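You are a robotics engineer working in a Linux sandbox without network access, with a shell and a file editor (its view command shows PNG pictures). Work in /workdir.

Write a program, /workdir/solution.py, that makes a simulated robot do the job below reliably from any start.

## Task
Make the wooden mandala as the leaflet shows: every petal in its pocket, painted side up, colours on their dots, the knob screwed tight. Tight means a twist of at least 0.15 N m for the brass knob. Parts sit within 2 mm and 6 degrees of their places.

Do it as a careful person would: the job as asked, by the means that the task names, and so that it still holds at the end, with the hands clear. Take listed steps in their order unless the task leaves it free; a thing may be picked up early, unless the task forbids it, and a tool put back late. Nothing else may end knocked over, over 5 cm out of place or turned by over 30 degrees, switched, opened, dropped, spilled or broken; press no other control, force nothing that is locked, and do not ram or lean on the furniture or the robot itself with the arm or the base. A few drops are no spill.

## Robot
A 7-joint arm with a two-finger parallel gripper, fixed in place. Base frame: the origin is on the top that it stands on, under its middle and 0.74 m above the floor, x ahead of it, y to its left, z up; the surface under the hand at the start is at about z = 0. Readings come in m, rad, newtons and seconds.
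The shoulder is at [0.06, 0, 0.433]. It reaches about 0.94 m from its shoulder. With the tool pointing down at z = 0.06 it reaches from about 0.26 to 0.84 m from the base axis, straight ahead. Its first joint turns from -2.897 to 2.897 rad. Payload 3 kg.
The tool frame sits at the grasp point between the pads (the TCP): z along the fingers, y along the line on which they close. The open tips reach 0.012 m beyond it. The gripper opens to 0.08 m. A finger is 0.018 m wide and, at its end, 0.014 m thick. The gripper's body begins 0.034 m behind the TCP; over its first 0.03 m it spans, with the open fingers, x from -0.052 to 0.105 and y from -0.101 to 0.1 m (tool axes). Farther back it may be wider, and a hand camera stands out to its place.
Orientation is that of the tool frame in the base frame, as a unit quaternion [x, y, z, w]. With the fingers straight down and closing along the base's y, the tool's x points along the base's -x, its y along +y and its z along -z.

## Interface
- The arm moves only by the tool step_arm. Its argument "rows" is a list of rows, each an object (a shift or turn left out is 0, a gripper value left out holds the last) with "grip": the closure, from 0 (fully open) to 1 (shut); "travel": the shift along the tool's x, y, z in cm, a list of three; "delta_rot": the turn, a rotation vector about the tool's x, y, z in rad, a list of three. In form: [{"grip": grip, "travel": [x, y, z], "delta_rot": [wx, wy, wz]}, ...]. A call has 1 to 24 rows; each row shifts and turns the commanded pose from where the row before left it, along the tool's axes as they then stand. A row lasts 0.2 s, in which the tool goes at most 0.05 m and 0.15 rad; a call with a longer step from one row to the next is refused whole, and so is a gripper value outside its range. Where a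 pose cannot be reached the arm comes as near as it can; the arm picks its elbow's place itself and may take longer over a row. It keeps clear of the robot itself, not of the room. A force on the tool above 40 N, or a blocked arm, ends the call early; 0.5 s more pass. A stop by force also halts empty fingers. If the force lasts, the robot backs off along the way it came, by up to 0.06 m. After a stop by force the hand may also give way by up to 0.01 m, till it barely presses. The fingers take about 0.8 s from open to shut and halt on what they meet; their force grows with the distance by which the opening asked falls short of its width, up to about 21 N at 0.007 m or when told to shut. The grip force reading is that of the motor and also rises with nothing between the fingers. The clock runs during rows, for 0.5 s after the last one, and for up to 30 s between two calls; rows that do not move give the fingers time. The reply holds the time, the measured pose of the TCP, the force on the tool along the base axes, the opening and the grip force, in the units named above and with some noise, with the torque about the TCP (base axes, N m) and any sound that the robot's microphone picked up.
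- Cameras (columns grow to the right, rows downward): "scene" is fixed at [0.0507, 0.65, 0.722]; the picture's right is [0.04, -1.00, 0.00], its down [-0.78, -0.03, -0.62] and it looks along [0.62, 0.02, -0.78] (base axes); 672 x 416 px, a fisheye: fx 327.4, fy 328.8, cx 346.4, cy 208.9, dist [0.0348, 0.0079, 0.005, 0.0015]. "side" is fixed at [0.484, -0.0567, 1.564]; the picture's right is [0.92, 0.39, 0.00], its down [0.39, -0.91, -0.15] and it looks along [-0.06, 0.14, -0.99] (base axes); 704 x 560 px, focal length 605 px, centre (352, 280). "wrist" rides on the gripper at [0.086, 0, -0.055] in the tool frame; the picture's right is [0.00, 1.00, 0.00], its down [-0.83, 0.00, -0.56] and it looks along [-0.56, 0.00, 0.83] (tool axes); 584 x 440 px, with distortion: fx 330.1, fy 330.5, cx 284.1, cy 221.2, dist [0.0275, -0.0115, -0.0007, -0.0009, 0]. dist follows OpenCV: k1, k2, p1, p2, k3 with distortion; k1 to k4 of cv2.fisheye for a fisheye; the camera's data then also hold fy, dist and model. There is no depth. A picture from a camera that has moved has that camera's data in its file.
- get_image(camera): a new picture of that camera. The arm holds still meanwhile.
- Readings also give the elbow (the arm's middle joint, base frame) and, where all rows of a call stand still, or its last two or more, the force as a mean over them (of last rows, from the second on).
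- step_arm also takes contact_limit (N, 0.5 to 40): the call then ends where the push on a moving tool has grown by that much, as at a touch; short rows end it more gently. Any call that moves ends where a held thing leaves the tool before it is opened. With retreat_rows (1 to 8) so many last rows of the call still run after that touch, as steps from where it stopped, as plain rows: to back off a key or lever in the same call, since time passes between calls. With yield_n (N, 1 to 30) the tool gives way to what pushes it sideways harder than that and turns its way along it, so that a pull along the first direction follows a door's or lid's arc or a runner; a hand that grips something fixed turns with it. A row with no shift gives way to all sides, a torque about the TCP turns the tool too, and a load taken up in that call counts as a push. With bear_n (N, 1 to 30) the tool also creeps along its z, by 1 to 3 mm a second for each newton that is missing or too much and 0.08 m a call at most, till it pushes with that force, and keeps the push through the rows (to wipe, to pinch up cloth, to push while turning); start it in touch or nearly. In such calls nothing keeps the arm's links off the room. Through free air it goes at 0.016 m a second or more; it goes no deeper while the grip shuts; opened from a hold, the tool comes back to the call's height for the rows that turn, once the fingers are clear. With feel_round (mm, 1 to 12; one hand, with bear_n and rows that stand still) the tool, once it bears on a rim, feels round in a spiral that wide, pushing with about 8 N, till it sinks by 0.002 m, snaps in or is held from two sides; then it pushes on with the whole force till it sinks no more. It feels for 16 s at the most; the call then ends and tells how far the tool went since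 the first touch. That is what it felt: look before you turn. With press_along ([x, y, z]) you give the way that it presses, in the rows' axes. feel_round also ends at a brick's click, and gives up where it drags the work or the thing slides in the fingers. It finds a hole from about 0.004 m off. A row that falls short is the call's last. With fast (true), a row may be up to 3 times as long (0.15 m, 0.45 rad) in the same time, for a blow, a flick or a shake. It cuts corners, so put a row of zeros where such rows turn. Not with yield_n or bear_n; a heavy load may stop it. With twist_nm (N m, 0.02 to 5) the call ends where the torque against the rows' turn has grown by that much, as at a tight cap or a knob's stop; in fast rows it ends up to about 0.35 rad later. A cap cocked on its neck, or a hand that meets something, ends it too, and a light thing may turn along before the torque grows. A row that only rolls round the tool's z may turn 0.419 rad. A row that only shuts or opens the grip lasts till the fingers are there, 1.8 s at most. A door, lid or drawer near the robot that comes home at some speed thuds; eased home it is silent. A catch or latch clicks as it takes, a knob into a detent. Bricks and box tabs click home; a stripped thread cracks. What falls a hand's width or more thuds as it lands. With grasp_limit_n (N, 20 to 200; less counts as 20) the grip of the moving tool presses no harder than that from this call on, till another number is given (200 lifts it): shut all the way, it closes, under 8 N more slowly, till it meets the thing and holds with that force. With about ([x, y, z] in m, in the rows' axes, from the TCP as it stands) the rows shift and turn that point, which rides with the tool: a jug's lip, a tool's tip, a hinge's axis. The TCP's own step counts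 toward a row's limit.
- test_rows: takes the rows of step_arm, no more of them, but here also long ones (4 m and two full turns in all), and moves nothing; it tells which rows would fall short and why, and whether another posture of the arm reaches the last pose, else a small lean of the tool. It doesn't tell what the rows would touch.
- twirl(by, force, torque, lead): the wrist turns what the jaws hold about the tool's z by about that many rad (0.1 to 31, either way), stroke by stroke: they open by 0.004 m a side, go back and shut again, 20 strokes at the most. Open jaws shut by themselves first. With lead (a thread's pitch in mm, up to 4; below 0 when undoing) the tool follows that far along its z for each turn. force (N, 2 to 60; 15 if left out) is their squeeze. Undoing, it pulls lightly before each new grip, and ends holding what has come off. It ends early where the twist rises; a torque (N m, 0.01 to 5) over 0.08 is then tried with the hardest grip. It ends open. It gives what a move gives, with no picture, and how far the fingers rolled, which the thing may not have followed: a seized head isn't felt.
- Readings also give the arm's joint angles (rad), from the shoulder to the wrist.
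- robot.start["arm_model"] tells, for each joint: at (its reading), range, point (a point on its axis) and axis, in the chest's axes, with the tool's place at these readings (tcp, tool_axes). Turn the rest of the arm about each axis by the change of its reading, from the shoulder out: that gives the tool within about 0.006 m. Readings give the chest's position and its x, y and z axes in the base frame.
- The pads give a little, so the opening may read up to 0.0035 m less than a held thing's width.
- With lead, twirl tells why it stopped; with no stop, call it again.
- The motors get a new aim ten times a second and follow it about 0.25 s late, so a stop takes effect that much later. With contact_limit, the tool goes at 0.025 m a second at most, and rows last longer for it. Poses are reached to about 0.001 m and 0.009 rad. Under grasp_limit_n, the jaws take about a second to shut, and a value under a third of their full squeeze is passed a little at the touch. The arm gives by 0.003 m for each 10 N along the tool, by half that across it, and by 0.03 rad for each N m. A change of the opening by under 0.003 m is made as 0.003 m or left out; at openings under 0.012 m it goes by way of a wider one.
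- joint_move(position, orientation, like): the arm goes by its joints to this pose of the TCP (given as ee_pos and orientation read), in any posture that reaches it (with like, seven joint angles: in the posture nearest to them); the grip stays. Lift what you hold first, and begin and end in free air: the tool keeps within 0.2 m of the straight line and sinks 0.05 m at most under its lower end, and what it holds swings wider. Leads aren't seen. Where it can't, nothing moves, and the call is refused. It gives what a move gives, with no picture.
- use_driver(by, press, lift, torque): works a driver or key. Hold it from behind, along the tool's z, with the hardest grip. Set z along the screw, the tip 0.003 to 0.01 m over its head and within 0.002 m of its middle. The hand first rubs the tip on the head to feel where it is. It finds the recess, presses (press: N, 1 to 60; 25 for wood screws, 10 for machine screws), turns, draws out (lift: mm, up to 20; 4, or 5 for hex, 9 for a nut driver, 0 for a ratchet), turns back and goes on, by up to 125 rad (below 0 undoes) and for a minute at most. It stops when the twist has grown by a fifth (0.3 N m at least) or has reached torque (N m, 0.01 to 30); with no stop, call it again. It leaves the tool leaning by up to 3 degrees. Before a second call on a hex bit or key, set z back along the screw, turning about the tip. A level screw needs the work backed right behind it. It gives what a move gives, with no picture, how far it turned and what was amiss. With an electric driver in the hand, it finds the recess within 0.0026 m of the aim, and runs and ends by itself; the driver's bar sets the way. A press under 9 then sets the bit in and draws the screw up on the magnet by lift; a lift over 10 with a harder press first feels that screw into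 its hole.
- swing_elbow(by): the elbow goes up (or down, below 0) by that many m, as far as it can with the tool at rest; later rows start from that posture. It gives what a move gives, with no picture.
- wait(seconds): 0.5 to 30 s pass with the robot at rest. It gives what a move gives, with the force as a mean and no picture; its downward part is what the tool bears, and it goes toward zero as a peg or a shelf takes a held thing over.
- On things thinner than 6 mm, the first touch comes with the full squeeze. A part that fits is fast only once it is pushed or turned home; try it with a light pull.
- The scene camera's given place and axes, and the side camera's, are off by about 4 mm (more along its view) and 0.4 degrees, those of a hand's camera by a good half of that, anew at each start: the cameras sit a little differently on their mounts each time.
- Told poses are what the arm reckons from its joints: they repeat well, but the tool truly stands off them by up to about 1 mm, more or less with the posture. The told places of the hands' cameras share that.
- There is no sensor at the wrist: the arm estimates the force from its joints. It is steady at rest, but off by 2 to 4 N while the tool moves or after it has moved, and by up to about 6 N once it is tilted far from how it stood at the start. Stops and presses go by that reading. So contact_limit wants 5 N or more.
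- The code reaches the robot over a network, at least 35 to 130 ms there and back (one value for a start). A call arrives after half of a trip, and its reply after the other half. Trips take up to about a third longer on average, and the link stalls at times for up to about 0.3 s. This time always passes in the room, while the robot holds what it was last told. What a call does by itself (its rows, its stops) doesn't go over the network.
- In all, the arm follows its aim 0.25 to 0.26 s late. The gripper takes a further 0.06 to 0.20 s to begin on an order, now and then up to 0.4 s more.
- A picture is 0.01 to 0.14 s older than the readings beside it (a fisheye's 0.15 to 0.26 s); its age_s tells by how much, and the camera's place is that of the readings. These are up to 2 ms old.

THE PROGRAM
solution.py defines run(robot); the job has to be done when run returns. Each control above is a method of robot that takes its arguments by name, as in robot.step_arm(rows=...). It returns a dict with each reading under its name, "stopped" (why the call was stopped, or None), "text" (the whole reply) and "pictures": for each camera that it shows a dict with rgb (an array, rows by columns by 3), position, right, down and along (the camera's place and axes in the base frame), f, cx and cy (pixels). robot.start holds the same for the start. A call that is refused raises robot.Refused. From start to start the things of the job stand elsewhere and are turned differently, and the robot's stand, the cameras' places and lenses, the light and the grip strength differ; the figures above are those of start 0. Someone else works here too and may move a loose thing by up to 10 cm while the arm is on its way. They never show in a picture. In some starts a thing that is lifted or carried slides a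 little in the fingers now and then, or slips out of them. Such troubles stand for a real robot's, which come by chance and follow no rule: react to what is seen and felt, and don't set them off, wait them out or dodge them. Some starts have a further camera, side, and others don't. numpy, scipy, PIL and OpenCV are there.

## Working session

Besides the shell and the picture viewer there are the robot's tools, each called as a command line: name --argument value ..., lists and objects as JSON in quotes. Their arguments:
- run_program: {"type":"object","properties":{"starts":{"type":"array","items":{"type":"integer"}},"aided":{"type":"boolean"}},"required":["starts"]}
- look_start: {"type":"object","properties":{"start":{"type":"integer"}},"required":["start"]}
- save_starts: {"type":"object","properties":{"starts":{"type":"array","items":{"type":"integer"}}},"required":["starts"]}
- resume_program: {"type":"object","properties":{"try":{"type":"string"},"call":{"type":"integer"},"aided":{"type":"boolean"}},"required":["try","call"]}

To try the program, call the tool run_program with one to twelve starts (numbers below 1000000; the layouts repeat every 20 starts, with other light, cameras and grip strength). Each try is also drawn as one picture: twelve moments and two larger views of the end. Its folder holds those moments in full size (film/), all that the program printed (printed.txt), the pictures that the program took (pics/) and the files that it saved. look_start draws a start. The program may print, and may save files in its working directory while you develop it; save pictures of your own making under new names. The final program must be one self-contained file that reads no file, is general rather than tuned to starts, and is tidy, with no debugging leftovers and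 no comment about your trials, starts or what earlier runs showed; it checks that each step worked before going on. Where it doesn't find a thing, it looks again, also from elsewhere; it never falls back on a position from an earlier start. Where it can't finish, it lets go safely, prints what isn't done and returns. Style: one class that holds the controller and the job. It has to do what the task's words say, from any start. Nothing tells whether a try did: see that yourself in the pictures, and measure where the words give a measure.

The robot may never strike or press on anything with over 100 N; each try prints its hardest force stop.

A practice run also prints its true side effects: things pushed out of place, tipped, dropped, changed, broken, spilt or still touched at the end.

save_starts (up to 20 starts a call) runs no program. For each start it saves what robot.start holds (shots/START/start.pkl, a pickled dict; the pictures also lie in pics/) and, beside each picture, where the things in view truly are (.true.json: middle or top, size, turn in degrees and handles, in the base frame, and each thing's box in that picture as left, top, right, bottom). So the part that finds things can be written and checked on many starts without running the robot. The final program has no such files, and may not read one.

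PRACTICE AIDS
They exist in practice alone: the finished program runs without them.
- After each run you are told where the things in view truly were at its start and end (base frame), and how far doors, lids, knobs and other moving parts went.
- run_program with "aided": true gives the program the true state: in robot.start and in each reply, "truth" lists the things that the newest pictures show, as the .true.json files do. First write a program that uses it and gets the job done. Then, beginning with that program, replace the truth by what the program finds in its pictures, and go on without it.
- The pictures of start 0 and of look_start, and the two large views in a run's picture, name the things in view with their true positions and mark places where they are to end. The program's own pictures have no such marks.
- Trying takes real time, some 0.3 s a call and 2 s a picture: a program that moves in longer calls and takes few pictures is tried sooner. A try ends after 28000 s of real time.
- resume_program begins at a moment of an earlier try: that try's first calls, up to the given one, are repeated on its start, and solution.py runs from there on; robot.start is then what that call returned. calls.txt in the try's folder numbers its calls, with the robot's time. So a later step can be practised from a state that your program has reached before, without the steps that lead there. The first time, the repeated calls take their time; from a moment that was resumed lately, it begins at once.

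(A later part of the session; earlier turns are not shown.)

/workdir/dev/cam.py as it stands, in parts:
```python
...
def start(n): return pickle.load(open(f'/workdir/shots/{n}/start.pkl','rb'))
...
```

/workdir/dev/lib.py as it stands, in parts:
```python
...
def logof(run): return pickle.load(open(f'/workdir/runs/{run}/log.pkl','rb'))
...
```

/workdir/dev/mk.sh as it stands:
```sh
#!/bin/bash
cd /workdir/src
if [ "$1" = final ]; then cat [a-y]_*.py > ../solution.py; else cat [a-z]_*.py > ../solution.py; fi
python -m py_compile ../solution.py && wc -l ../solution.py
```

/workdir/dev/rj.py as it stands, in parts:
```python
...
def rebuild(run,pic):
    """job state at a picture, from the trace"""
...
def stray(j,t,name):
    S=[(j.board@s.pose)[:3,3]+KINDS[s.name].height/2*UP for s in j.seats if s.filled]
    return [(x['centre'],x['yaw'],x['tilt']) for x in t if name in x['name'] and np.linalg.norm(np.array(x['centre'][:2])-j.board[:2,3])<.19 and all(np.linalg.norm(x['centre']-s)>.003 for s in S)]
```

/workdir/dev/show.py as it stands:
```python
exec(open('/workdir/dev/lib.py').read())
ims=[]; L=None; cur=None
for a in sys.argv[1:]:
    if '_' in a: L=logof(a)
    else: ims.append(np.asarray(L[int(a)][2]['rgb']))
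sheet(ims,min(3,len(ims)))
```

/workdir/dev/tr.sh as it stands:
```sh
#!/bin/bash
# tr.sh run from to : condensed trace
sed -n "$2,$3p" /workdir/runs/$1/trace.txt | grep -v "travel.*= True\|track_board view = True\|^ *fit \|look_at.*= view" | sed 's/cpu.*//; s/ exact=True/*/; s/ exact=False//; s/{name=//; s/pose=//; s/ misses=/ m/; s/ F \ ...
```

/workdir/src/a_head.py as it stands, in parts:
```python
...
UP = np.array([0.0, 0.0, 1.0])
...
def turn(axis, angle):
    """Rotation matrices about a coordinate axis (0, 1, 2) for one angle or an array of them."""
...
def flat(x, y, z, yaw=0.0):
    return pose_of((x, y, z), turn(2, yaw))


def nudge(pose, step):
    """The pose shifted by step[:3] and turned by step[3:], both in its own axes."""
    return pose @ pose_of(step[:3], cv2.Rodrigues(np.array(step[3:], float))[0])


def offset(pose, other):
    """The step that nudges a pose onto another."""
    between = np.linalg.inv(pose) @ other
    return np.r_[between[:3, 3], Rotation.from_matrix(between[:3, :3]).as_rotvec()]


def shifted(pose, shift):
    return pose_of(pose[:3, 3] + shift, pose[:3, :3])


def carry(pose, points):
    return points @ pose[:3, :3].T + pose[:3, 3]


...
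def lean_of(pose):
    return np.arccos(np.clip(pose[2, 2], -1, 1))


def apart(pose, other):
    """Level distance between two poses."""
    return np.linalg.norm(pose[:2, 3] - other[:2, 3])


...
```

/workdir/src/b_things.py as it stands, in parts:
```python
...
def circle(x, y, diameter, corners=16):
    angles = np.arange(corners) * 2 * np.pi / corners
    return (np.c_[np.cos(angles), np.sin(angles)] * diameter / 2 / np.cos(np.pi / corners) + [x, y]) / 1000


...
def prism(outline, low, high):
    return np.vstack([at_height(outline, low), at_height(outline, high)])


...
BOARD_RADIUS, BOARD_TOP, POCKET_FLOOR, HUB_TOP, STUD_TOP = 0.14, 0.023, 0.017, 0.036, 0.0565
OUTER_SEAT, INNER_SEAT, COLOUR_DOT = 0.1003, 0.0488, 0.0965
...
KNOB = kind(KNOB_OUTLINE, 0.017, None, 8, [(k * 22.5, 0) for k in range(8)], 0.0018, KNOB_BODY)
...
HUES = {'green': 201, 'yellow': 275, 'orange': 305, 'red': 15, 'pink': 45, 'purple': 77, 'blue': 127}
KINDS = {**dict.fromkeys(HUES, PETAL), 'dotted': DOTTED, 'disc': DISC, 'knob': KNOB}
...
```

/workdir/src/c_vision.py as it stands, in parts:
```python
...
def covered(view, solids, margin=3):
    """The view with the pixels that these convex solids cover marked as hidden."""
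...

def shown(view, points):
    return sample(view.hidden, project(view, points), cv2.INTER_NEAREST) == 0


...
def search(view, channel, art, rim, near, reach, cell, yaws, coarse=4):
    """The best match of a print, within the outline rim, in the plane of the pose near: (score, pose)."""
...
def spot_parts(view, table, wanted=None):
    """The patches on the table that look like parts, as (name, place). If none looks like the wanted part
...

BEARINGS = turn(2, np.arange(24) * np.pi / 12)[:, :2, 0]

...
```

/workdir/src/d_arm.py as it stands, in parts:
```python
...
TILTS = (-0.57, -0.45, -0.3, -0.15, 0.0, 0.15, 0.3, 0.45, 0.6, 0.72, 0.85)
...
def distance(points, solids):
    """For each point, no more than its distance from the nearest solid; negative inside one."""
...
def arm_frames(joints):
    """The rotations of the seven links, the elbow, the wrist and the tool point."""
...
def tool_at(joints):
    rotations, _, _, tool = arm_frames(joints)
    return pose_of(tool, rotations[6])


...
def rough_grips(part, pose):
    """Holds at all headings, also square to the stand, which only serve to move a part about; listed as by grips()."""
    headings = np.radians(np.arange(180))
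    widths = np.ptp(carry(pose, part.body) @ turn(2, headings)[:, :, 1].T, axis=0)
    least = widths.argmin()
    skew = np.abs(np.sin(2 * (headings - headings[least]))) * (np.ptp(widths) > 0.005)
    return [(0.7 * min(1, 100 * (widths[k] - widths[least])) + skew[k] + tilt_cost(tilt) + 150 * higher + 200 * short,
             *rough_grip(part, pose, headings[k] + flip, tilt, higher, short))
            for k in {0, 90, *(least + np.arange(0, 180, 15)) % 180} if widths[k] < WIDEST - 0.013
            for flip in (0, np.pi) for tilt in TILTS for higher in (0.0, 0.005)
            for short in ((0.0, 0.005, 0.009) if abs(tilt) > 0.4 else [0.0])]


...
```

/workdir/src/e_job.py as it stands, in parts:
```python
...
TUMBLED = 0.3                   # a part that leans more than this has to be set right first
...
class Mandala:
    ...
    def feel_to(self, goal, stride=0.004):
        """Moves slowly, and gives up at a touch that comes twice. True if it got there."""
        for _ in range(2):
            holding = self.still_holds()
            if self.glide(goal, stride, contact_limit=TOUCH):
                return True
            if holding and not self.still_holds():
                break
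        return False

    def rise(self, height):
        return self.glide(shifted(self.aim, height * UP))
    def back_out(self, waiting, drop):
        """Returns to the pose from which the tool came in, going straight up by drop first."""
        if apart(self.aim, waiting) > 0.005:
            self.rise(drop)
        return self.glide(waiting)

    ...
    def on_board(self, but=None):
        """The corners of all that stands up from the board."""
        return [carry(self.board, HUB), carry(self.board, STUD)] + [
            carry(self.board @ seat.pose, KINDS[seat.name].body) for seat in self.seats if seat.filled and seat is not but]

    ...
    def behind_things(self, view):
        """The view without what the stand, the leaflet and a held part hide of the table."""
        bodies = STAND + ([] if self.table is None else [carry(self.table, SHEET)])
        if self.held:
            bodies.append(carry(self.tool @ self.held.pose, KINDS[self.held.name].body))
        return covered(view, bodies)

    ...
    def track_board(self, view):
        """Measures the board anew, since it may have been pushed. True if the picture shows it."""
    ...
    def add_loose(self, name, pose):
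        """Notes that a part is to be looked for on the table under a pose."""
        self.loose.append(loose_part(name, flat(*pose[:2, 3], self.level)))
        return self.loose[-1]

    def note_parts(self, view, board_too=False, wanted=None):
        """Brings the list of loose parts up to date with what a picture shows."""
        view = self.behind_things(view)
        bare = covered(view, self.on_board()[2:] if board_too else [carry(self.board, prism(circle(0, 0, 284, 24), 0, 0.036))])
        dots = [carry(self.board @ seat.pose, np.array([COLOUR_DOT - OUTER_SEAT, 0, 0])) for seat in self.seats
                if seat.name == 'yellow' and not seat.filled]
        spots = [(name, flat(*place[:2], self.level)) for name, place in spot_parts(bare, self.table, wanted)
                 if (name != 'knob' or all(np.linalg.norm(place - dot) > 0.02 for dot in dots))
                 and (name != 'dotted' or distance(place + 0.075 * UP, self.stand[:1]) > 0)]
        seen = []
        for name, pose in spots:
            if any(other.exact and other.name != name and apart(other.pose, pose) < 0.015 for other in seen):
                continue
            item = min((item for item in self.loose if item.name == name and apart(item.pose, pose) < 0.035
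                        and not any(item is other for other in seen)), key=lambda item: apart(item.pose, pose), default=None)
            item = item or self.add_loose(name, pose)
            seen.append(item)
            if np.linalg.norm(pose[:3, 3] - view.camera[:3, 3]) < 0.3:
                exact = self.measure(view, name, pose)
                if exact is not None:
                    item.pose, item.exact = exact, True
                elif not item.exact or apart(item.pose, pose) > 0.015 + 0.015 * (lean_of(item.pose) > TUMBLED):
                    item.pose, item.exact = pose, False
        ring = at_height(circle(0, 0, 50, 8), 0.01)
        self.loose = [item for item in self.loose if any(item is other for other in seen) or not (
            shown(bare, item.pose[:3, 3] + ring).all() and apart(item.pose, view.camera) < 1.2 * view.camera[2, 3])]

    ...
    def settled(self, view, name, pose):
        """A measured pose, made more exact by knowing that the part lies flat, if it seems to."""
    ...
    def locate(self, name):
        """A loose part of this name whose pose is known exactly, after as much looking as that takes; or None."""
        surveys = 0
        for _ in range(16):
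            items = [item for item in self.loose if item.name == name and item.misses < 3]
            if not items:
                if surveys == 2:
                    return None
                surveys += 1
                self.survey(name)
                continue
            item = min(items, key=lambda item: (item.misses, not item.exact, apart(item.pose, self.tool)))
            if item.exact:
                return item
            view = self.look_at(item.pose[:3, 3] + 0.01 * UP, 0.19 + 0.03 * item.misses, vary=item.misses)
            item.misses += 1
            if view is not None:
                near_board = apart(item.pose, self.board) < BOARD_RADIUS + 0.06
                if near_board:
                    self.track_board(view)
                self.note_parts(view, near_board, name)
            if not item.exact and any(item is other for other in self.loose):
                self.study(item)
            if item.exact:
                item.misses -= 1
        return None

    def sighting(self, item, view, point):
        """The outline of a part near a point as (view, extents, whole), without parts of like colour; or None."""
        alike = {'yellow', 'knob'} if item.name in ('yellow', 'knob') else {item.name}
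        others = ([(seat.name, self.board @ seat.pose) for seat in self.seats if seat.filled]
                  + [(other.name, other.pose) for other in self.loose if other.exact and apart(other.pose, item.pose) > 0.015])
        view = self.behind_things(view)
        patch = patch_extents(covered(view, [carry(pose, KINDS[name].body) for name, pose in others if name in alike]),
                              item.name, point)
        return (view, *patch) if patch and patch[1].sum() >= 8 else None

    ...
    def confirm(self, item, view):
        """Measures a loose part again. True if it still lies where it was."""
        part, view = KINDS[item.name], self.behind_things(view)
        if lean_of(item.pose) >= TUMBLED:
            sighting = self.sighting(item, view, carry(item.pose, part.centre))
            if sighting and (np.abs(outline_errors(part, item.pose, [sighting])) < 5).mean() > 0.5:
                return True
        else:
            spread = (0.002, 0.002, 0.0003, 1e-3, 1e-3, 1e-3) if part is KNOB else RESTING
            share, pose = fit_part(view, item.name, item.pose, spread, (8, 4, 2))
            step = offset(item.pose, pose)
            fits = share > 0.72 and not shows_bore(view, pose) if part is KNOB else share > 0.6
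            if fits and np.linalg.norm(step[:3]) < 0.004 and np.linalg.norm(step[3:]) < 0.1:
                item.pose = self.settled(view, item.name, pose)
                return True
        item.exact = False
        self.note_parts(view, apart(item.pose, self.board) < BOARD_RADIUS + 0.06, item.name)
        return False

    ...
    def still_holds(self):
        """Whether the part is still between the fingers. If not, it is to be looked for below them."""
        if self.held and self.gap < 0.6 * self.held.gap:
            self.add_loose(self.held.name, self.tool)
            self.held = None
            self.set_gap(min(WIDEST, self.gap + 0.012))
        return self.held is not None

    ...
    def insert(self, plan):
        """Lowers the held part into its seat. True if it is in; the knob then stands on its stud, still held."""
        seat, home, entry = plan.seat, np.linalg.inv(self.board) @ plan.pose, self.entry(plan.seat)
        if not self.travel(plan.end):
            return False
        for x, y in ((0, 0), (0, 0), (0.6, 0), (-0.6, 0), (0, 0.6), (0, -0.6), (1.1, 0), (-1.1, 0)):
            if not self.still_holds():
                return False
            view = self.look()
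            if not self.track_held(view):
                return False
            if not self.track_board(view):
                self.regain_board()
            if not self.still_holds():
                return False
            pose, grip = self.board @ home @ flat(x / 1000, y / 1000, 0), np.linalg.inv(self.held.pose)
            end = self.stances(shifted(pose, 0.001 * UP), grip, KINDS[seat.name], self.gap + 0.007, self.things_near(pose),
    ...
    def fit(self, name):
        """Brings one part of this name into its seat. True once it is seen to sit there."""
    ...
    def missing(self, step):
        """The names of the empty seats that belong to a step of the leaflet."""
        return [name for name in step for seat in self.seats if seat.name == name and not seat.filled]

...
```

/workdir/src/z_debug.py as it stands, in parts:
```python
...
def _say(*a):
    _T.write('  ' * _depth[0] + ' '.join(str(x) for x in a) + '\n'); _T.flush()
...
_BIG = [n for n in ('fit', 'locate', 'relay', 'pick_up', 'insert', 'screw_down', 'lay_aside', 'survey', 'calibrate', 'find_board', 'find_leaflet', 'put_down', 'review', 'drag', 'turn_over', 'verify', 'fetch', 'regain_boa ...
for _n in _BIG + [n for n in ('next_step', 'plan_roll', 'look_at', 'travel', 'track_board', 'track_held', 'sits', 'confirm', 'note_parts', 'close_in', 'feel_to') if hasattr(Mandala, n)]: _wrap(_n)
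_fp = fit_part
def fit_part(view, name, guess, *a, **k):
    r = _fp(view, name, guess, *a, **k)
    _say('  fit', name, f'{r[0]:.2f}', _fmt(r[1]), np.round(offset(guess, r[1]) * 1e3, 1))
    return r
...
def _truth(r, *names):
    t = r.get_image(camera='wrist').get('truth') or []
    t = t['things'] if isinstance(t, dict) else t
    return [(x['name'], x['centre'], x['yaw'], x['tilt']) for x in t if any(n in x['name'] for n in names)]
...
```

```bash
cd /workdir; for s in 200 201 203 209; do echo == $s; cat runs/036_start$s/printed.txt | tail -15; done; ls runs/036_start203
```

```text
== 200
Not done; still to be fitted: knob
Traceback (most recent call last):
  File "solution.py", line 1802, in run
    _pickle.dump(_LOG, open('log.pkl', 'wb')); _pickle.dump({k: [vars(i) for i in v] if k == 'loose' else v for k, v in vars(job).items() if k not in ('robot', 'reading')}, open('state.pkl', 'wb'))
                                               ~~~~~~~~~~~~^^^^^^^^^^^^^^^^^^^^^^^^^^^^^^^^^^^^^^^^^^^^^^^^^^^^^^^^^^^^^^^^^^^^^^^^^^^^^^^^^^^^^^^^^^^^^^^^^^^^^^^^^^^^^^^^^^^^^^^^^^^^^^^^^^^^^^^^^^
AttributeError: Can't get local object 'experiment.<locals>.command'
== 201
Not done; still to be fitted: disc, knob
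Traceback (most recent call last):
  File "solution.py", line 1802, in run
    _pickle.dump(_LOG, open('log.pkl', 'wb')); _pickle.dump({k: [vars(i) for i in v] if k == 'loose' else v for k, v in vars(job).items() if k not in ('robot', 'reading')}, open('state.pkl', 'wb'))
                                               ~~~~~~~~~~~~^^^^^^^^^^^^^^^^^^^^^^^^^^^^^^^^^^^^^^^^^^^^^^^^^^^^^^^^^^^^^^^^^^^^^^^^^^^^^^^^^^^^^^^^^^^^^^^^^^^^^^^^^^^^^^^^^^^^^^^^^^^^^^^^^^^^^^^^^^
AttributeError: Can't get local object 'experiment.<locals>.command'
== 203
Not done; still to be fitted: disc, knob
Traceback (most recent call last):
  File "solution.py", line 1802, in run
    _pickle.dump(_LOG, open('log.pkl', 'wb')); _pickle.dump({k: [vars(i) for i in v] if k == 'loose' else v for k, v in vars(job).items() if k not in ('robot', 'reading')}, open('state.pkl', 'wb'))
                                               ~~~~~~~~~~~~^^^^^^^^^^^^^^^^^^^^^^^^^^^^^^^^^^^^^^^^^^^^^^^^^^^^^^^^^^^^^^^^^^^^^^^^^^^^^^^^^^^^^^^^^^^^^^^^^^^^^^^^^^^^^^^^^^^^^^^^^^^^^^^^^^^^^^^^^^
AttributeError: Can't get local object 'experiment.<locals>.command'
== 209
CAP
Traceback (most recent call last):
  File "solution.py", line 1802, in run
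    _pickle.dump(_LOG, open('log.pkl', 'wb')); _pickle.dump({k: [vars(i) for i in v] if k == 'loose' else v for k, v in vars(job).items() if k not in ('robot', 'reading')}, open('state.pkl', 'wb'))
                                               ~~~~~~~~~~~~^^^^^^^^^^^^^^^^^^^^^^^^^^^^^^^^^^^^^^^^^^^^^^^^^^^^^^^^^^^^^^^^^^^^^^^^^^^^^^^^^^^^^^^^^^^^^^^^^^^^^^^^^^^^^^^^^^^^^^^^^^^^^^^^^^^^^^^^^^
AttributeError: Can't get local object 'experiment.<locals>.command'
calls.txt
film
film.png
log.pkl
pics
printed.txt
solution.py
state.pkl
trace.txt
```

```bash
cd /workdir/dev; export OMP_NUM_THREADS=1 OPENBLAS_NUM_THREADS=1; python show.py 036_start201 80 83 036_start203 73 77 036_start209 102 105; grep -n "DROP" ../runs/036_start20{0,1,3,9}/trace.txt; python h1.py
```

```text
../runs/036_start200/trace.txt:112:      DROP yellow <577.5 106.1 90.8 y-115.7 l179.5> from board 0.117
../runs/036_start200/trace.txt:199:      DROP red <614.5 121.0 78.1 y-71.3 l179.9> from board 0.158
../runs/036_start200/trace.txt:384:    DROP purple <234.6 -35.1 73.8 y150.8 l138.7> from board 0.255
../runs/036_start200/trace.txt:878:      DROP knob <357.2 -386.7 78.6 y119.1 l179.9> from board 0.451
../runs/036_start200/trace.txt:905:        DROP knob <475.0 48.3 87.2 y-176.9 l179.7> from board 0.001
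../runs/036_start200/trace.txt:936:        DROP knob <468.4 57.2 115.0 y-33.0 l179.9> from board 0.011
../runs/036_start200/trace.txt:992:          DROP knob <475.9 105.9 108.0 y173.2 l179.8> from board 0.056
../runs/036_start201/trace.txt:344:    DROP dotted <269.6 9.4 88.4 y128.6 l179.3> from board 0.05
../runs/036_start201/trace.txt:357:    DROP dotted <212.5 195.2 25.5 y-99.7 l131.4> from board 0.242
../runs/036_start201/trace.txt:646:      DROP disc <438.7 -313.3 85.8 y-108.7 l179.7> from board 0.316
../runs/036_start201/trace.txt:669:      DROP disc <405.7 -310.3 81.1 y-115.5 l180.0> from board 0.3
../runs/036_start201/trace.txt:696:      DROP disc <302.2 -29.6 74.1 y-38.5 l179.9> from board 0.001
../runs/036_start203/trace.txt:622:    DROP disc <267.8 -321.3 66.2 y103.6 l179.7> from board 0.329
../runs/036_start203/trace.txt:648:      DROP disc <403.9 -22.6 73.6 y173.9 l179.8> from board 0.0
../runs/036_start203/trace.txt:2909:        DROP disc <404.3 -22.8 93.1 y173.4 l171.3> from board 0.001
../runs/036_start209/trace.txt:151:      DROP orange <360.3 96.6 45.4 y128.8 l179.9> from board 0.094
../runs/036_start209/trace.txt:184:    DROP orange <360.7 97.0 87.5 y128.7 l179.8> from board 0.093
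../runs/036_start209/trace.txt:253:        DROP red <394.9 170.2 48.6 y179.7 l179.9> from board 0.093
../runs/036_start209/trace.txt:390:        DROP blue <209.9 210.8 64.6 y-2.1 l178.4> from board 0.101
../runs/036_start209/trace.txt:493:    DROP dotted <269.6 128.1 88.3 y-128.0 l179.1> from board 0.053
../runs/036_start209/trace.txt:506:    DROP dotted <394.4 484.0 36.2 y-103.6 l179.8> from board 0.327
../runs/036_start209/trace.txt:905:      DROP dotted <299.2 103.2 84.9 y51.1 l179.7> from board 0.067
036_start201 79 0.48 1.00 [np.float64(0.42), np.float64(0.22), np.float64(0.21), np.float64(0.41), np.float64(1.0), np.float64(0.33), np.float64(0.26)] [321.  -6.  52.] 24 [([0.321, -0.007, 0.052], -146.0, 24)] 0.5s
036_start201 80 0.49 1.00 [np.float64(0.5), np.float64(0.41), np.float64(0.37), np.float64(0.79), np.float64(1.0), np.float64(0.65), np.float64(0.35)] [321.  -6.  52.] 24 [([0.321, -0.007, 0.052], -146.0, 24)] 0.5s
036_start201 81 0.47 1.00 [np.float64(0.44), np.float64(0.24), np.float64(0.23), np.float64(0.69), np.float64(1.0), np.float64(0.72), np.float64(0.36)] [321.  -6.  51.] 24 [([0.321, -0.007, 0.052], -146.0, 24)] 0.5s
036_start201 82 0.34 0.22 [np.float64(0.21), np.float64(0.22), np.float64(0.19), np.float64(0.19), np.float64(0.15), np.float64(0.17), np.float64(0.21)] [323.  65.  28.] 27 [([0.321, -0.007, 0.052], -146.0, 24)] 0.5s
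036_start201 83 0.34 0.29 [np.float64(0.25), np.float64(0.18), np.float64(0.19), np.float64(0.29), np.float64(0.23), np.float64(0.26), np.float64(0.28)] [352.  49.  31.] 30 [([0.321, -0.007, 0.052], -146.0, 24)] 0.5s
036_start201 84 0.37 0.51 [np.float64(0.22), np.float64(0.19), np.float64(0.24), np.float64(0.51), np.float64(0.38), np.float64(0.24), np.float64(0.17)] [317.  -7.  47.] 25 [([0.321, -0.007, 0.052], -146.0, 24)] 0.5s
036_start201 85 0.34 0.50 [np.float64(0.23), np.float64(0.15), np.float64(0.2), np.float64(0.5), np.float64(0.49), np.float64(0.23), np.float64(0.16)] [321.  -5.  53.] 25 [([0.321, -0.007, 0.052], -146.0, 24)] 0.4s
036_start201 86 0.33 0.27 [np.float64(0.27), np.float64(0.27), np.float64(0.23), np.float64(0.21), np.float64(0.27), np.float64(0.26), np.float64(0.2)] [388. -19.  30.] 2 [([0.321, -0.007, 0.052], -146.0, 24)] 0.4s
036_start201 87 0.37 1.00 [np.float64(0.35), np.float64(0.24), np.float64(0.27), np.float64(0.44), np.float64(1.0), np.float64(0.99), np.float64(0.27)] [321.  -6.  51.] 24 [([0.321, -0.007, 0.052], -146.0, 24)] 0.4s
036_start203 72 0.39 0.43 [np.float64(0.38), np.float64(0.43), np.float64(0.31), np.float64(0.17), np.float64(0.35), np.float64(0.24), np.float64(0.42)] [407. -20.  32.] 15 [([0.404, -0.022, 0.042], -58.0, 0)] 0.5s
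036_start203 73 0.40 0.47 [np.float64(0.38), np.float64(0.46), np.float64(0.34), np.float64(0.19), np.float64(0.37), np.float64(0.28), np.float64(0.47)] [409. -24.  33.] 23 [([0.404, -0.022, 0.042], -58.0, 0)] 0.5s
036_start203 74 0.39 0.97 [np.float64(0.97), np.float64(0.22), np.float64(0.25), np.float64(0.39), np.float64(0.33), np.float64(0.28), np.float64(0.27)] [404. -22.  42.] 0 [([0.404, -0.022, 0.042], -58.0, 0)] 0.5s
036_start203 77 0.44 0.39 [np.float64(0.39), np.float64(0.26), np.float64(0.22), np.float64(0.18), np.float64(0.25), np.float64(0.26), np.float64(0.31)] [418. -20.  28.] 0 [([0.404, -0.022, 0.042], -58.0, 0)] 0.5s
036_start203 150 0.35 0.26 [np.float64(0.19), np.float64(0.14), np.float64(0.21), np.float64(0.26), np.float64(0.21), np.float64(0.22), np.float64(0.2)] [322. -73.  26.] 31 [([0.404, -0.022, 0.042], -58.0, 0)] 0.5s
036_start203 200 0.41 0.48 [np.float64(0.48), np.float64(0.28), np.float64(0.29), np.float64(0.31), np.float64(0.24), np.float64(0.22), np.float64(0.23)] [394. -16.  29.] 0 [([0.404, -0.022, 0.042], -58.0, 0)] 0.5s
036_start203 300 0.41 0.42 [np.float64(0.39), np.float64(0.27), np.float64(0.42), np.float64(0.23), np.float64(0.38), np.float64(0.27), np.float64(0.34)] [403. -20.  36.] 17 [([0.404, -0.022, 0.042], -58.0, 0)] 0.4s
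036_start209 61 0.85 0.94 [np.float64(0.94), np.float64(0.54), np.float64(0.94), np.float64(0.94), np.float64(0.94), np.float64(0.46), np.float64(0.37)] [259. 128.  32.] 1 [([0.258, 0.128, 0.033], -130.0, 0), ([0.272, 0.132, 0.079], -128.0, 1)] 0.7s
036_start209 101 0.83 1.00 [np.float64(1.0), np.float64(1.0), np.float64(0.56), np.float64(1.0), np.float64(1.0), np.float64(1.0), np.float64(1.0)] [253. 129.  32.] 1 [([0.253, 0.13, 0.033], -114.0, 0), ([0.27, 0.117, 0.034], -130.0, 94)] 0.6s
036_start209 102 0.80 0.99 [np.float64(0.98), np.float64(0.47), np.float64(0.38), np.float64(0.57), np.float64(0.99), np.float64(0.44), np.float64(0.43)] [252. 130.  31.] 1 [([0.253, 0.13, 0.033], -114.0, 0), ([0.27, 0.117, 0.034], -130.0, 94)] 0.7s
036_start209 103 0.81 1.00 [np.float64(1.0), np.float64(0.37), np.float64(0.35), np.float64(0.59), np.float64(1.0), np.float64(0.45), np.float64(0.44)] [252. 130.  31.] 1 [([0.253, 0.13, 0.033], -114.0, 0), ([0.27, 0.117, 0.034], -130.0, 94)] 0.7s
036_start209 104 0.88 1.00 [np.float64(1.0), np.float64(0.94), np.float64(1.0), np.float64(1.0), np.float64(0.99), np.float64(0.98), np.float64(0.98)] [253. 130.  33.] 1 [([0.253, 0.13, 0.033], -114.0, 0), ([0.27, 0.117, 0.034], -130.0, 94)] 0.7s
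036_start209 105 0.81 1.00 [np.float64(1.0), np.float64(0.56), np.float64(0.32), np.float64(0.63), np.float64(1.0), np.float64(1.0), np.float64(1.0)] [252. 129.  31.] 1 [([0.253, 0.13, 0.033], -114.0, 0), ([0.27, 0.117, 0.034], -130.0, 94)] 0.7s
```

View /workdir/v/a.png

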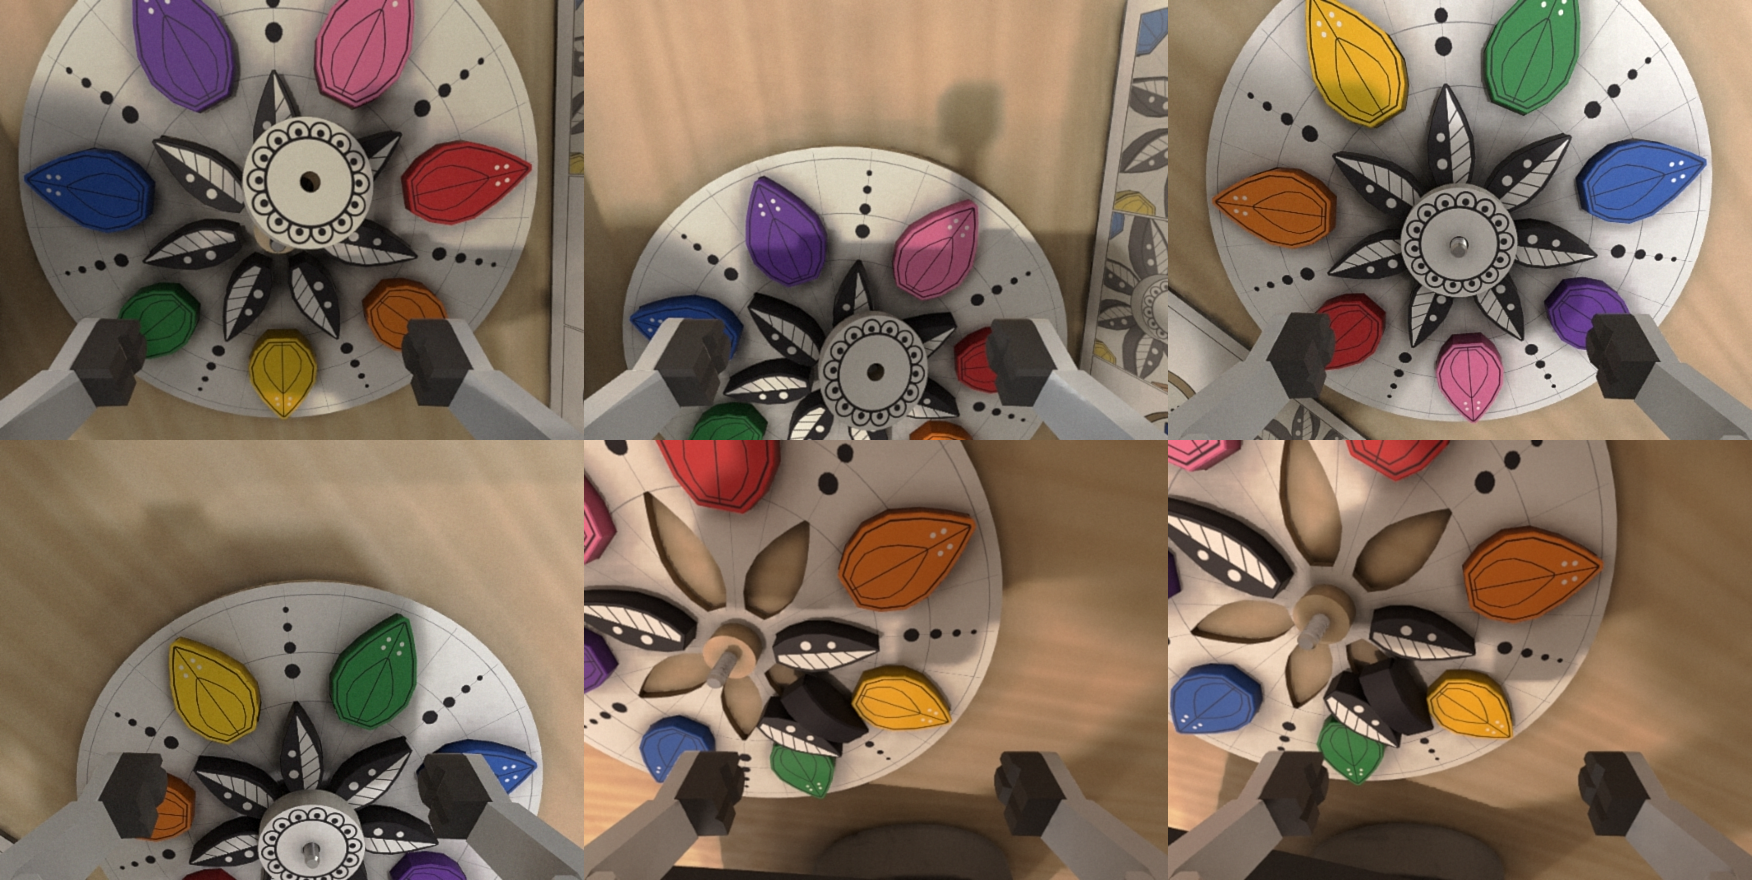

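```bash
cd /workdir/dev; export OMP_NUM_THREADS=1 OPENBLAS_NUM_THREADS=1; W=200 ./tr.sh 036_start200 985 1075 | head -60
cat > h2.py <<'E'
from rj import *
def hunt(view, unlike, name, near, reach):
    part = KINDS[name]
    yaws = np.arange(0, 2 * np.pi / part.repeats, 2 * np.pi / (42 if part.repeats==1 else 84))
    c = sorted((search(unlike, grey, part.art, part.outline, shifted(near, h * UP), reach, 0.0015, yaws, 2.5) for h in (0.012, 0.024, 0.036, 0.046)), key=lambda m:-m[0])
    sc,pose=c[0]
    tilts = [pose]+[nudge(pose, np.r_[0,0,0, 0.45 * turn(2, k*np.pi/3)[:,0]]) for k in range(6)]
    fits = [fit_part(view, name, search(view, grey, part.art, part.outline, tilted, 0.012, 0.001, (-0.16,-.08,0,.08,0.16), 3)[1], (.005,.005,.012,.3,.3,.2), (8,4,2)) for tilted in tilts]
    return [(round(m[0],2),round(m[1][2,3]*1e3)) for m in c],max(fits, key=lambda m:m[0]),[round(float(f[0]),2) for f in fits]
if __name__=='__main__':
  for run,name,pics in (('036_start201','disc',range(79,88)),('036_start203','disc',(72,73,74,75,76,77,150,200,300))):
    L=logof(run)
    for p in pics:
        if p>=len(L): continue
        j,v,t=rebuild((run,L),p); t0=time.time()
        m=covered(v,[carry(j.board@s.pose,KINDS[name].body) for s in j.seats if s.filled and s.name==name],1)
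        sc,(sh,pose),al=hunt(v,m,name,j.board,.15)
        print(run,p,sc,f'{sh:.2f}',al,np.round(carry(pose,np.array([0,0,KINDS[name].height/2]))*1e3),round(np.degrees(lean_of(pose))),f'{time.time()-t0:.1f}s')
E
python h2.py
```

```text
> pick_up knob <469.1 58.8 56.5 y-100.2 l62.8>* m0} {cost=2.81 grip=<-0.1 4.4 8.7 y-83.0 l117.2> width=0.02814 opening=0.04114 pose=<466.1 309.2 13.8 y-100.2 l62.8>
p111 - confirm knob <469.1 58.8 56.5 y-100.2 l62.8>* m0} view = True  
shut 0.0283 40.9
< pick_up = True <-5.3 -0.2 7.5 y-86.6 l117.3> 
> put_down <466.1 309.2 13.8 y-100.2 l62.8> @835.9
DROP knob <475.9 105.9 108.0 y173.2 l179.8> from board 0.056
shut 0.0 28.1
- travel [ 0.651  0.634  0.006  2.288 -0.007  0.215  0.781] = False  
< put_down = True  
< relay = None  
< turn_over = None  
> locate knob @840.3
p112 - note_parts view True knob = None dotted(463,94) knob(470,112) 
> study knob <469.7 111.7 -0.2 y0.0 l0.0> m1} @843.1
p113 body 1 0.96 [458.6  99.2  39.2] <462.4 98.3 31.7 y8.8 l27.5>
p114 body 2 0.81 [457.8 100.2  38.1] <461.4 99.2 30.4 y4.5 l26.0>
p115 body 3 0.79 [459.8 100.   33.8] <456.4 101.0 41.5 y-3.1 l155.8>
< study = None knob <463.1 99.1 26.0 y-3.1 l24.2>* m1} 
< locate = knob <463.1 99.1 26.0 y-3.1 l24.2>* m0}  
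> turn_over knob <463.1 99.1 26.0 y-3.1 l24.2>* m0} @852.8
> relay knob <463.1 99.1 26.0 y-3.1 l24.2>* m0} @852.8
< relay = None  
< turn_over = None  
> locate knob @852.8
p116 - note_parts view True knob = None knob(463,99) 
> study knob <463.1 99.1 26.0 y-3.1 l24.2> m2} @856.1
p117 body 1 0.96 [460.8 102.6  34. ] <456.7 96.0 37.5 y144.0 l113.8>
p118 body 2 0.88 [460.7  99.8  33.9] <455.9 100.0 40.9 y84.7 l145.6>
< study = None knob <465.5 99.5 26.9 y84.7 l34.4>* m2} 
< locate = knob <465.5 99.5 26.9 y84.7 l34.4>* m1}  
> turn_over knob <465.5 99.5 26.9 y84.7 l34.4>* m1} @863.8
> relay knob <465.5 99.5 26.9 y84.7 l34.4>* m1} @863.8
< relay = None  
< turn_over = None  
> locate knob @863.8
p119 - note_parts view True knob = None knob(466,100) 
> study knob <465.5 99.5 26.9 y84.7 l34.4> m3} @867.6
p120 body 1 0.96 [456.3  96.2  39.6] <461.0 102.6 36.5 y-38.9 l68.5>
p121 body 2 0.81 [460.1  99.6  34.2] <455.2 100.5 41.1 y81.6 l144.5>
p122 body 3 0.78 [459.9  99.8  34.4] <454.8 101.0 41.0 y89.3 l141.7>
< study = None knob <465.1 98.6 27.7 y89.3 l38.3>* m3} 
< locate = knob <465.1 98.6 27.7 y89.3 l38.3>* m2}  
> turn_over knob <465.1 98.6 27.7 y89.3 l38.3>* m2} @875.1
> relay knob <465.1 98.6 27.7 y89.3 l38.3>* m2} @875.1
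< relay = None  
< turn_over = None  
> locate knob @875.1
> survey knob @875.1
p123 - note_parts view True knob = None knob(465,99) 
036_start201 79 [(0.5, 36), (0.41, 46), (0.4, 24), (0.39, 12)] 1.00 [0.49, 0.19, 0.22, 0.48, 1.0, 0.42, 0.26] [321.  -6.  52.] 24 0.6s
036_start201 80 [(0.53, 36), (0.47, 46), (0.41, 12), (0.41, 24)] 1.00 [1.0, 0.22, 0.23, 1.0, 1.0, 0.77, 0.36] [321.  -6.  52.] 24 0.5s
036_start201 81 [(0.53, 36), (0.44, 46), (0.42, 24), (0.38, 12)] 1.00 [1.0, 0.23, 0.19, 1.0, 1.0, 0.39, 0.34] [321.  -6.  51.] 24 0.5s
036_start201 82 [(0.33, 46), (0.33, 12), (0.33, 36), (0.32, 24)] 1.00 [0.25, 0.17, 0.23, 1.0, 1.0, 0.3, 0.2] [321.  -6.  52.] 24 0.5s
036_start201 83 [(0.35, 46), (0.34, 24), (0.33, 36), (0.31, 12)] 1.00 [0.31, 0.15, 0.3, 1.0, 1.0, 0.31, 0.26] [321.  -6.  51.] 24 0.5s
036_start201 84 [(0.37, 36), (0.36, 46), (0.35, 12), (0.33, 24)] 1.00 [0.21, 0.17, 0.24, 1.0, 0.36, 0.22, 0.16] [321.  -6.  52.] 24 0.6s
036_start201 85 [(0.34, 46), (0.34, 12), (0.34, 24), (0.33, 36)] 1.00 [0.24, 0.16, 0.23, 0.51, 1.0, 0.22, 0.17] [321.  -6.  52.] 24 0.6s
036_start201 86 [(0.33, 24), (0.32, 12), (0.29, 36), (0.28, 46)] 0.30 [0.3, 0.27, 0.27, 0.24, 0.22, 0.28, 0.22] [387. -15.  32.] 2 0.5s
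036_start201 87 [(0.39, 36), (0.38, 12), (0.37, 24), (0.36, 46)] 1.00 [0.94, 0.25, 0.3, 0.83, 1.0, 0.35, 0.31] [321.  -6.  51.] 24 0.5s
036_start203 72 [(0.48, 36), (0.45, 24), (0.34, 12), (0.26, 46)] 0.98 [0.98, 0.37, 0.28, 0.38, 0.3, 0.9, 0.98] [404. -22.  42.] 0 0.5s
036_start203 73 [(0.47, 24), (0.45, 36), (0.35, 12), (0.26, 46)] 0.97 [0.97, 0.5, 0.33, 0.35, 0.38, 0.57, 0.97] [404. -22.  42.] 0 0.5s
036_start203 74 [(0.49, 36), (0.39, 24), (0.36, 12), (0.27, 46)] 0.97 [0.97, 0.27, 0.23, 0.29, 0.34, 0.28, 0.27] [404. -22.  42.] 0 0.5s
036_start203 75 [(0.48, 36), (0.41, 24), (0.37, 12), (0.26, 46)] 0.97 [0.97, 0.27, 0.27, 0.34, 0.34, 0.33, 0.25] [403. -22.  42.] 0 0.6s
036_start203 76 [(0.46, 24), (0.43, 36), (0.37, 12), (0.27, 46)] 0.96 [0.96, 0.61, 0.36, 0.29, 0.37, 0.59, 0.96] [404. -22.  42.] 0 0.6s
036_start203 77 [(0.51, 24), (0.5, 36), (0.33, 12), (0.27, 46)] 0.97 [0.97, 0.27, 0.23, 0.25, 0.22, 0.37, 0.39] [404. -22.  42.] 0 0.5s
036_start203 150 [(0.37, 24), (0.35, 36), (0.35, 12), (0.26, 46)] 0.97 [0.97, 0.47, 0.87, 0.97, 0.39, 0.31, 0.27] [404. -22.  42.] 0 0.5s
036_start203 200 [(0.45, 36), (0.43, 24), (0.34, 12), (0.24, 46)] 0.98 [0.98, 0.3, 0.28, 0.28, 0.24, 0.29, 0.23] [404. -22.  42.] 0 0.5s
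036_start203 300 [(0.47, 24), (0.45, 36), (0.36, 12), (0.27, 46)] 0.98 [0.98, 0.5, 0.37, 0.36, 0.41, 0.64, 0.98] [404. -22.  42.] 0 0.5s
```

```bash
cd /workdir/dev; export OMP_NUM_THREADS=1 OPENBLAS_NUM_THREADS=1; python show.py 036_start200 112 113 114; python - <<'E'
from rj import *
j,v,t=rebuild('036_start200',112); print(stray(j,t,'knob'), j.board[:3,3])
E
```

```text
[([0.457, 0.1, 0.038], 48.0, 34)] [0.4764 0.0501 0.0006]
```

View /workdir/v/a.png

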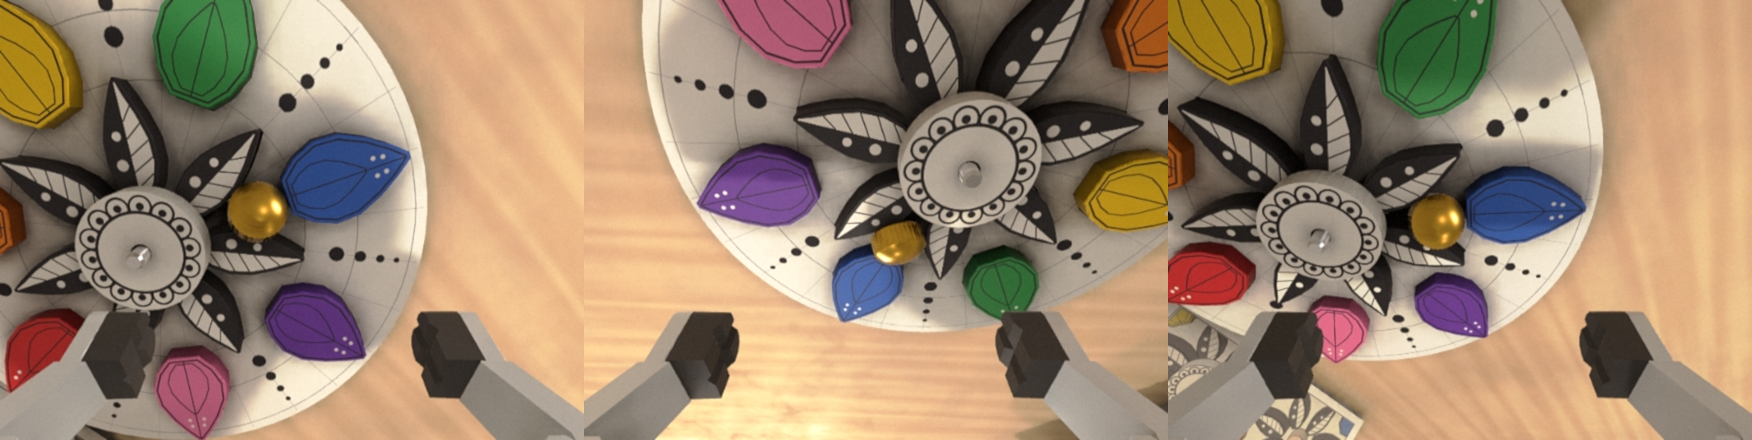

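```bash
cd /workdir; cp -r src /workdir/dev/src_bak1; python - <<'E'
import re
def sub(path, old, new, count=1):
    s=open(path).read(); assert s.count(old)==count,(path,old,s.count(old)); open(path,'w').write(s.replace(old,new))
c='src/c_vision.py'; e='src/e_job.py'; d='src/d_arm.py'
sub(c,'''def shown(view, points):''','''def painted_out(view, solids):
    """The view with the pixels that these convex solids cover filled in with its middling colour."""
    rgb = view.rgb.copy()
    rgb[covered(view, solids).hidden > view.hidden] = np.median(view.rgb, axis=(0, 1))
    return SimpleNamespace(**{**vars(view), 'rgb': rgb})


def shown(view, points):''')
sub(c,'''BEARINGS = turn(''','''def hunt(view, bare, name, board):
    """The pose of a part whose print shows somewhere on the board, even on top of others and tilted; or None.

    bare is the view without the seated parts that look like it."""
    part = KINDS[name]
    yaws = np.linspace(0, 2 * np.pi / part.repeats, max(6, 42 // part.repeats), endpoint=False)
    _, pose = max((search(bare, grey, part.art, part.outline, shifted(board, height * UP), BOARD_RADIUS + 0.01, 0.0015, yaws, 2.5)
                   for height in (0.012, 0.024, 0.036, 0.046)), key=lambda match: match[0])
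    guesses = [search(view, grey, part.art, part.outline, nudge(pose, np.r_[0, 0, 0, tilt, 0]), 0.012, 0.001,
                      np.linspace(-0.16, 0.16, 5), 3)[1] for tilt in [(0, 0), *(0.45 * BEARINGS[::4])]]
    share, pose = max((fit_part(view, name, guess, (0.005, 0.005, 0.012, 0.3, 0.3, 0.2), (8, 4, 2)) for guess in guesses),
                      key=lambda fit: fit[0])
    top = carry(pose, part.art.points)
    return pose if share > 0.75 and shown(view, top).mean() > 0.7 and pose[2, 3] > board[2, 3] - 0.003 else None


BEARINGS = turn(''')
sub(d,'''    skew = np.abs(np.sin(2 * (headings - headings[least]))) * (np.ptp(widths) > 0.005)
''','''    skew = np.abs(np.sin(2 * (headings - headings[least]))) * (np.ptp(widths) > 0.005)
    highest = min(np.ptp(carry(pose, part.body)[:, 2]) - 0.0065, 0.016)
''')
sub(d,'''for tilt in TILTS for higher in (0.0, 0.005)
''','''for tilt in TILTS for higher in ((0.0, 0.005) if tilt else np.arange(0, highest, 0.0025))
''')
sub(e,'''    def note_parts(self, view, board_too=False, wanted=None):
        """Brings the list of loose parts up to date with what a picture shows."""
        view = self.behind_things(view)
        bare = covered(view, self.on_board()[2:] if board_too else [carry(self.board, prism(circle(0, 0, 284, 24), 0, 0.036))])
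        dots = [carry(self.board @ seat.pose, np.array([COLOUR_DOT - OUTER_SEAT, 0, 0])) for seat in self.seats
                if seat.name == 'yellow' and not seat.filled]
        spots = [(name, flat(*place[:2], self.level)) for name, place in spot_parts(bare, self.table, wanted)
                 if (name != 'knob' or all(np.linalg.norm(place - dot) > 0.02 for dot in dots))
                 and (name != 'dotted' or distance(place + 0.075 * UP, self.stand[:1]) > 0)]
        seen = []
        for name, pose in spots:
''','''    def by_board(self, item):
        return apart(item.pose, self.board) < BOARD_RADIUS + 0.06

    def seated_like(self, name):
        """The corners of the seated parts whose colour might be taken for that of a part."""
        alike = {'dotted': KINDS, 'knob': HUES}.get(name, ())
        return [carry(self.board @ seat.pose, KINDS[seat.name].body) for seat in self.seats if seat.filled and seat.name in alike]

    def note_stray(self, view, bare, name):
        """Looks for the print of a part that has fallen on the board. Gives the loose part, if there is one."""
        pose = None if name == 'knob' else hunt(view, bare, name, self.board)
        if pose is None or any(np.linalg.norm(offset(self.board @ seat.pose, pose)[:3]) < 0.008 for seat in self.seats if seat.filled):
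            return None
        item = min((item for item in self.loose if item.name == name and apart(item.pose, pose) < (0.015 if item.exact else 0.08)),
                   key=lambda item: apart(item.pose, pose), default=None) or self.add_loose(name, pose)
        item.pose, item.exact = self.settled(view, name, pose), True
        return item

    def note_parts(self, view, board_too=False, wanted=None):
        """Brings the list of loose parts up to date with what a picture shows."""
        view, seen = self.behind_things(view), []
        if board_too:
            bare = painted_out(view, self.seated_like(wanted))
            if stray := self.note_stray(view, bare, wanted):
                bare, seen = painted_out(bare, [carry(stray.pose, KINDS[wanted].body)]), [stray]
        else:
            bare = covered(view, [carry(self.board, prism(circle(0, 0, 284, 24), 0, 0.036))])
        dots = [carry(self.board @ seat.pose, np.array([COLOUR_DOT - OUTER_SEAT, 0, 0])) for seat in self.seats
                if seat.name == 'yellow' and not seat.filled]
        spots = [(name, flat(*place[:2], self.level)) for name, place in spot_parts(bare, self.table, wanted)
                 if self.missing([name]) and (name == wanted or np.linalg.norm(place - self.board[:3, 3]) > BOARD_RADIUS)
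                 and (name != 'knob' or all(np.linalg.norm(place - dot) > 0.02 for dot in dots))
                 and (name != 'dotted' or distance(place + 0.075 * UP, self.stand[:1]) > 0)]
        for name, pose in spots:
''')
sub(e,'''            item = min(items, key=lambda item: (item.misses, not item.exact, apart(item.pose, self.tool)))
''','''            item = min(items, key=lambda item: (apart(item.pose, self.board) > BOARD_RADIUS, item.misses, not item.exact,
                                                apart(item.pose, self.tool)))
''')
sub(e,'''                near_board = apart(item.pose, self.board) < BOARD_RADIUS + 0.06
                if near_board:
                    self.track_board(view)
                self.note_parts(view, near_board, name)
            if not item.exact and any(item is other for other in self.loose):
''','''                if self.by_board(item):
                    self.track_board(view)
                self.note_parts(view, self.by_board(item), name)
            if not item.exact and any(item is other for other in self.loose):
''')
sub(e,'''        self.note_parts(view, apart(item.pose, self.board) < BOARD_RADIUS + 0.06, item.name)
''','''        self.note_parts(view, self.by_board(item), item.name)
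''')
sub(e,'''        alike = {'yellow', 'knob'} if item.name in ('yellow', 'knob') else {item.name}
''','''        alike = {'yellow': ('yellow', 'knob'), 'knob': ('knob', 'yellow', 'orange', 'red', 'pink')}.get(item.name, [item.name])
''')
E
sed -n '/def colour_mask/,/def spot_parts/p' src/c_vision.py | head -3
```

```text
def colour_mask(rgb, seen, name):
    """Where a picture has the colour of a part's body."""
    if name in HUES:
```

```bash
cd /workdir; python - <<'E'
def sub(path, old, new, count=1):
    s=open(path).read(); assert s.count(old)==count,(path,old,s.count(old)); open(path,'w').write(s.replace(old,new))
c='src/c_vision.py'; e='src/e_job.py'; d='src/d_arm.py'; z='src/z_debug.py'
sub(e,'''        if lean_of(item.pose) >= TUMBLED:
            sighting = self.sighting(item, view, carry(item.pose, part.centre))
''','''        if lean_of(item.pose) >= (TUMBLED if part is KNOB else 0.9):
            sighting = self.sighting(item, view, carry(item.pose, part.centre))
''')
sub(e,'''        for x, y in ((0, 0), (0, 0), (0.6, 0), (-0.6, 0), (0, 0.6), (0, -0.6), (1.1, 0), (-1.1, 0)):
            if not self.still_holds():
                return False
''','''        blocked = 0
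        for x, y in ((0, 0), (0, 0), (0.6, 0), (-0.6, 0), (0, 0.6), (0, -0.6), (1.1, 0), (-1.1, 0)):
            if not self.still_holds():
                return False
            if blocked == 2:
                self.add_loose(seat.name, plan.pose)
                return False
''')
sub(e,'''                    return True
            self.back_out(waiting, 0.003)
        return False
''','''                    return True
            else:
                blocked += 1
            self.back_out(waiting, 0.003)
        return False
''')
sub(z,"'confirm', 'note_parts',","'confirm', 'note_parts', 'note_stray',")
E
cat > dev/EXP_board.py <<'E'
def experiment(job, r):
    rng = np.random.default_rng(int(abs(r.start['pictures']['wrist']['rgb'].astype(float).sum())) % 100000)
    real = job.command
    state = SimpleNamespace(held=None, go=False, drops={})
    def command(control, **k):
        held = job.held
        if held is not state.held:
            state.held = held
            n = held and (held.name if held.name not in HUES else 'petal')
            state.go = bool(held) and apart(job.tool, job.board) > .15 and state.drops.get(n, 0) < {'dotted': 2}.get(n, 1) and rng.uniform() < {'petal': .2, 'dotted': .35}.get(n, 1)
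            state.n = n
        if state.go and held is not None and control == 'joint_move':
            qs = np.linspace(job.joints, k['like'], 40); P = arm_frames(qs)[3]
            ok = np.flatnonzero(np.linalg.norm(P[:, :2] - job.board[:2, 3], axis=1) < .135)
            if len(ok):
                q = qs[rng.choice(ok)]; T = tool_at(q)
                if not real(control, position=T[:3, 3].tolist(), like=q.tolist(), orientation=Rotation.from_matrix(T[:3, :3]).as_quat().tolist()): return False
                state.drops[state.n] = state.drops.get(state.n, 0) + 1; state.go = False
                jerk = rng.uniform(-1, 1, 2) * 1.0
                real('step_arm', rows=[{'grip': float(max(0, 1 - (job.gap + .012) / .08)), 'travel': [jerk[0], jerk[1], 0]}] + [{'travel': [0, 0, 0]}] * 3)
                real('step_arm', rows=[{'grip': 1.0}])
                S = [(job.board @ s.pose)[:3, 3] + KINDS[s.name].height / 2 * UP for s in job.seats if s.filled]
                t = [(np.round((np.array(c) - job.board[:3, 3]) * 1e3).tolist(), tl) for nm, c, y, tl in _truth(r, held.name) if np.linalg.norm(np.array(c[:2]) - job.board[:2, 3]) < .17 and all(np.linalg.norm(c - s) > .003 for s in S)]
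                _say('DROP', held.name, 'r', np.round(apart(job.tool, job.board), 3), t)
                job.reading = dict(job.reading, stopped='the held thing left the tool'); job.aim = job.tool
                return False
        return real(control, **k)
    job.command = command
    job.run()
E
cp dev/EXP_board.py dev/EXP.py; dev/mk.sh
```

```text
1855 ../solution.py
```

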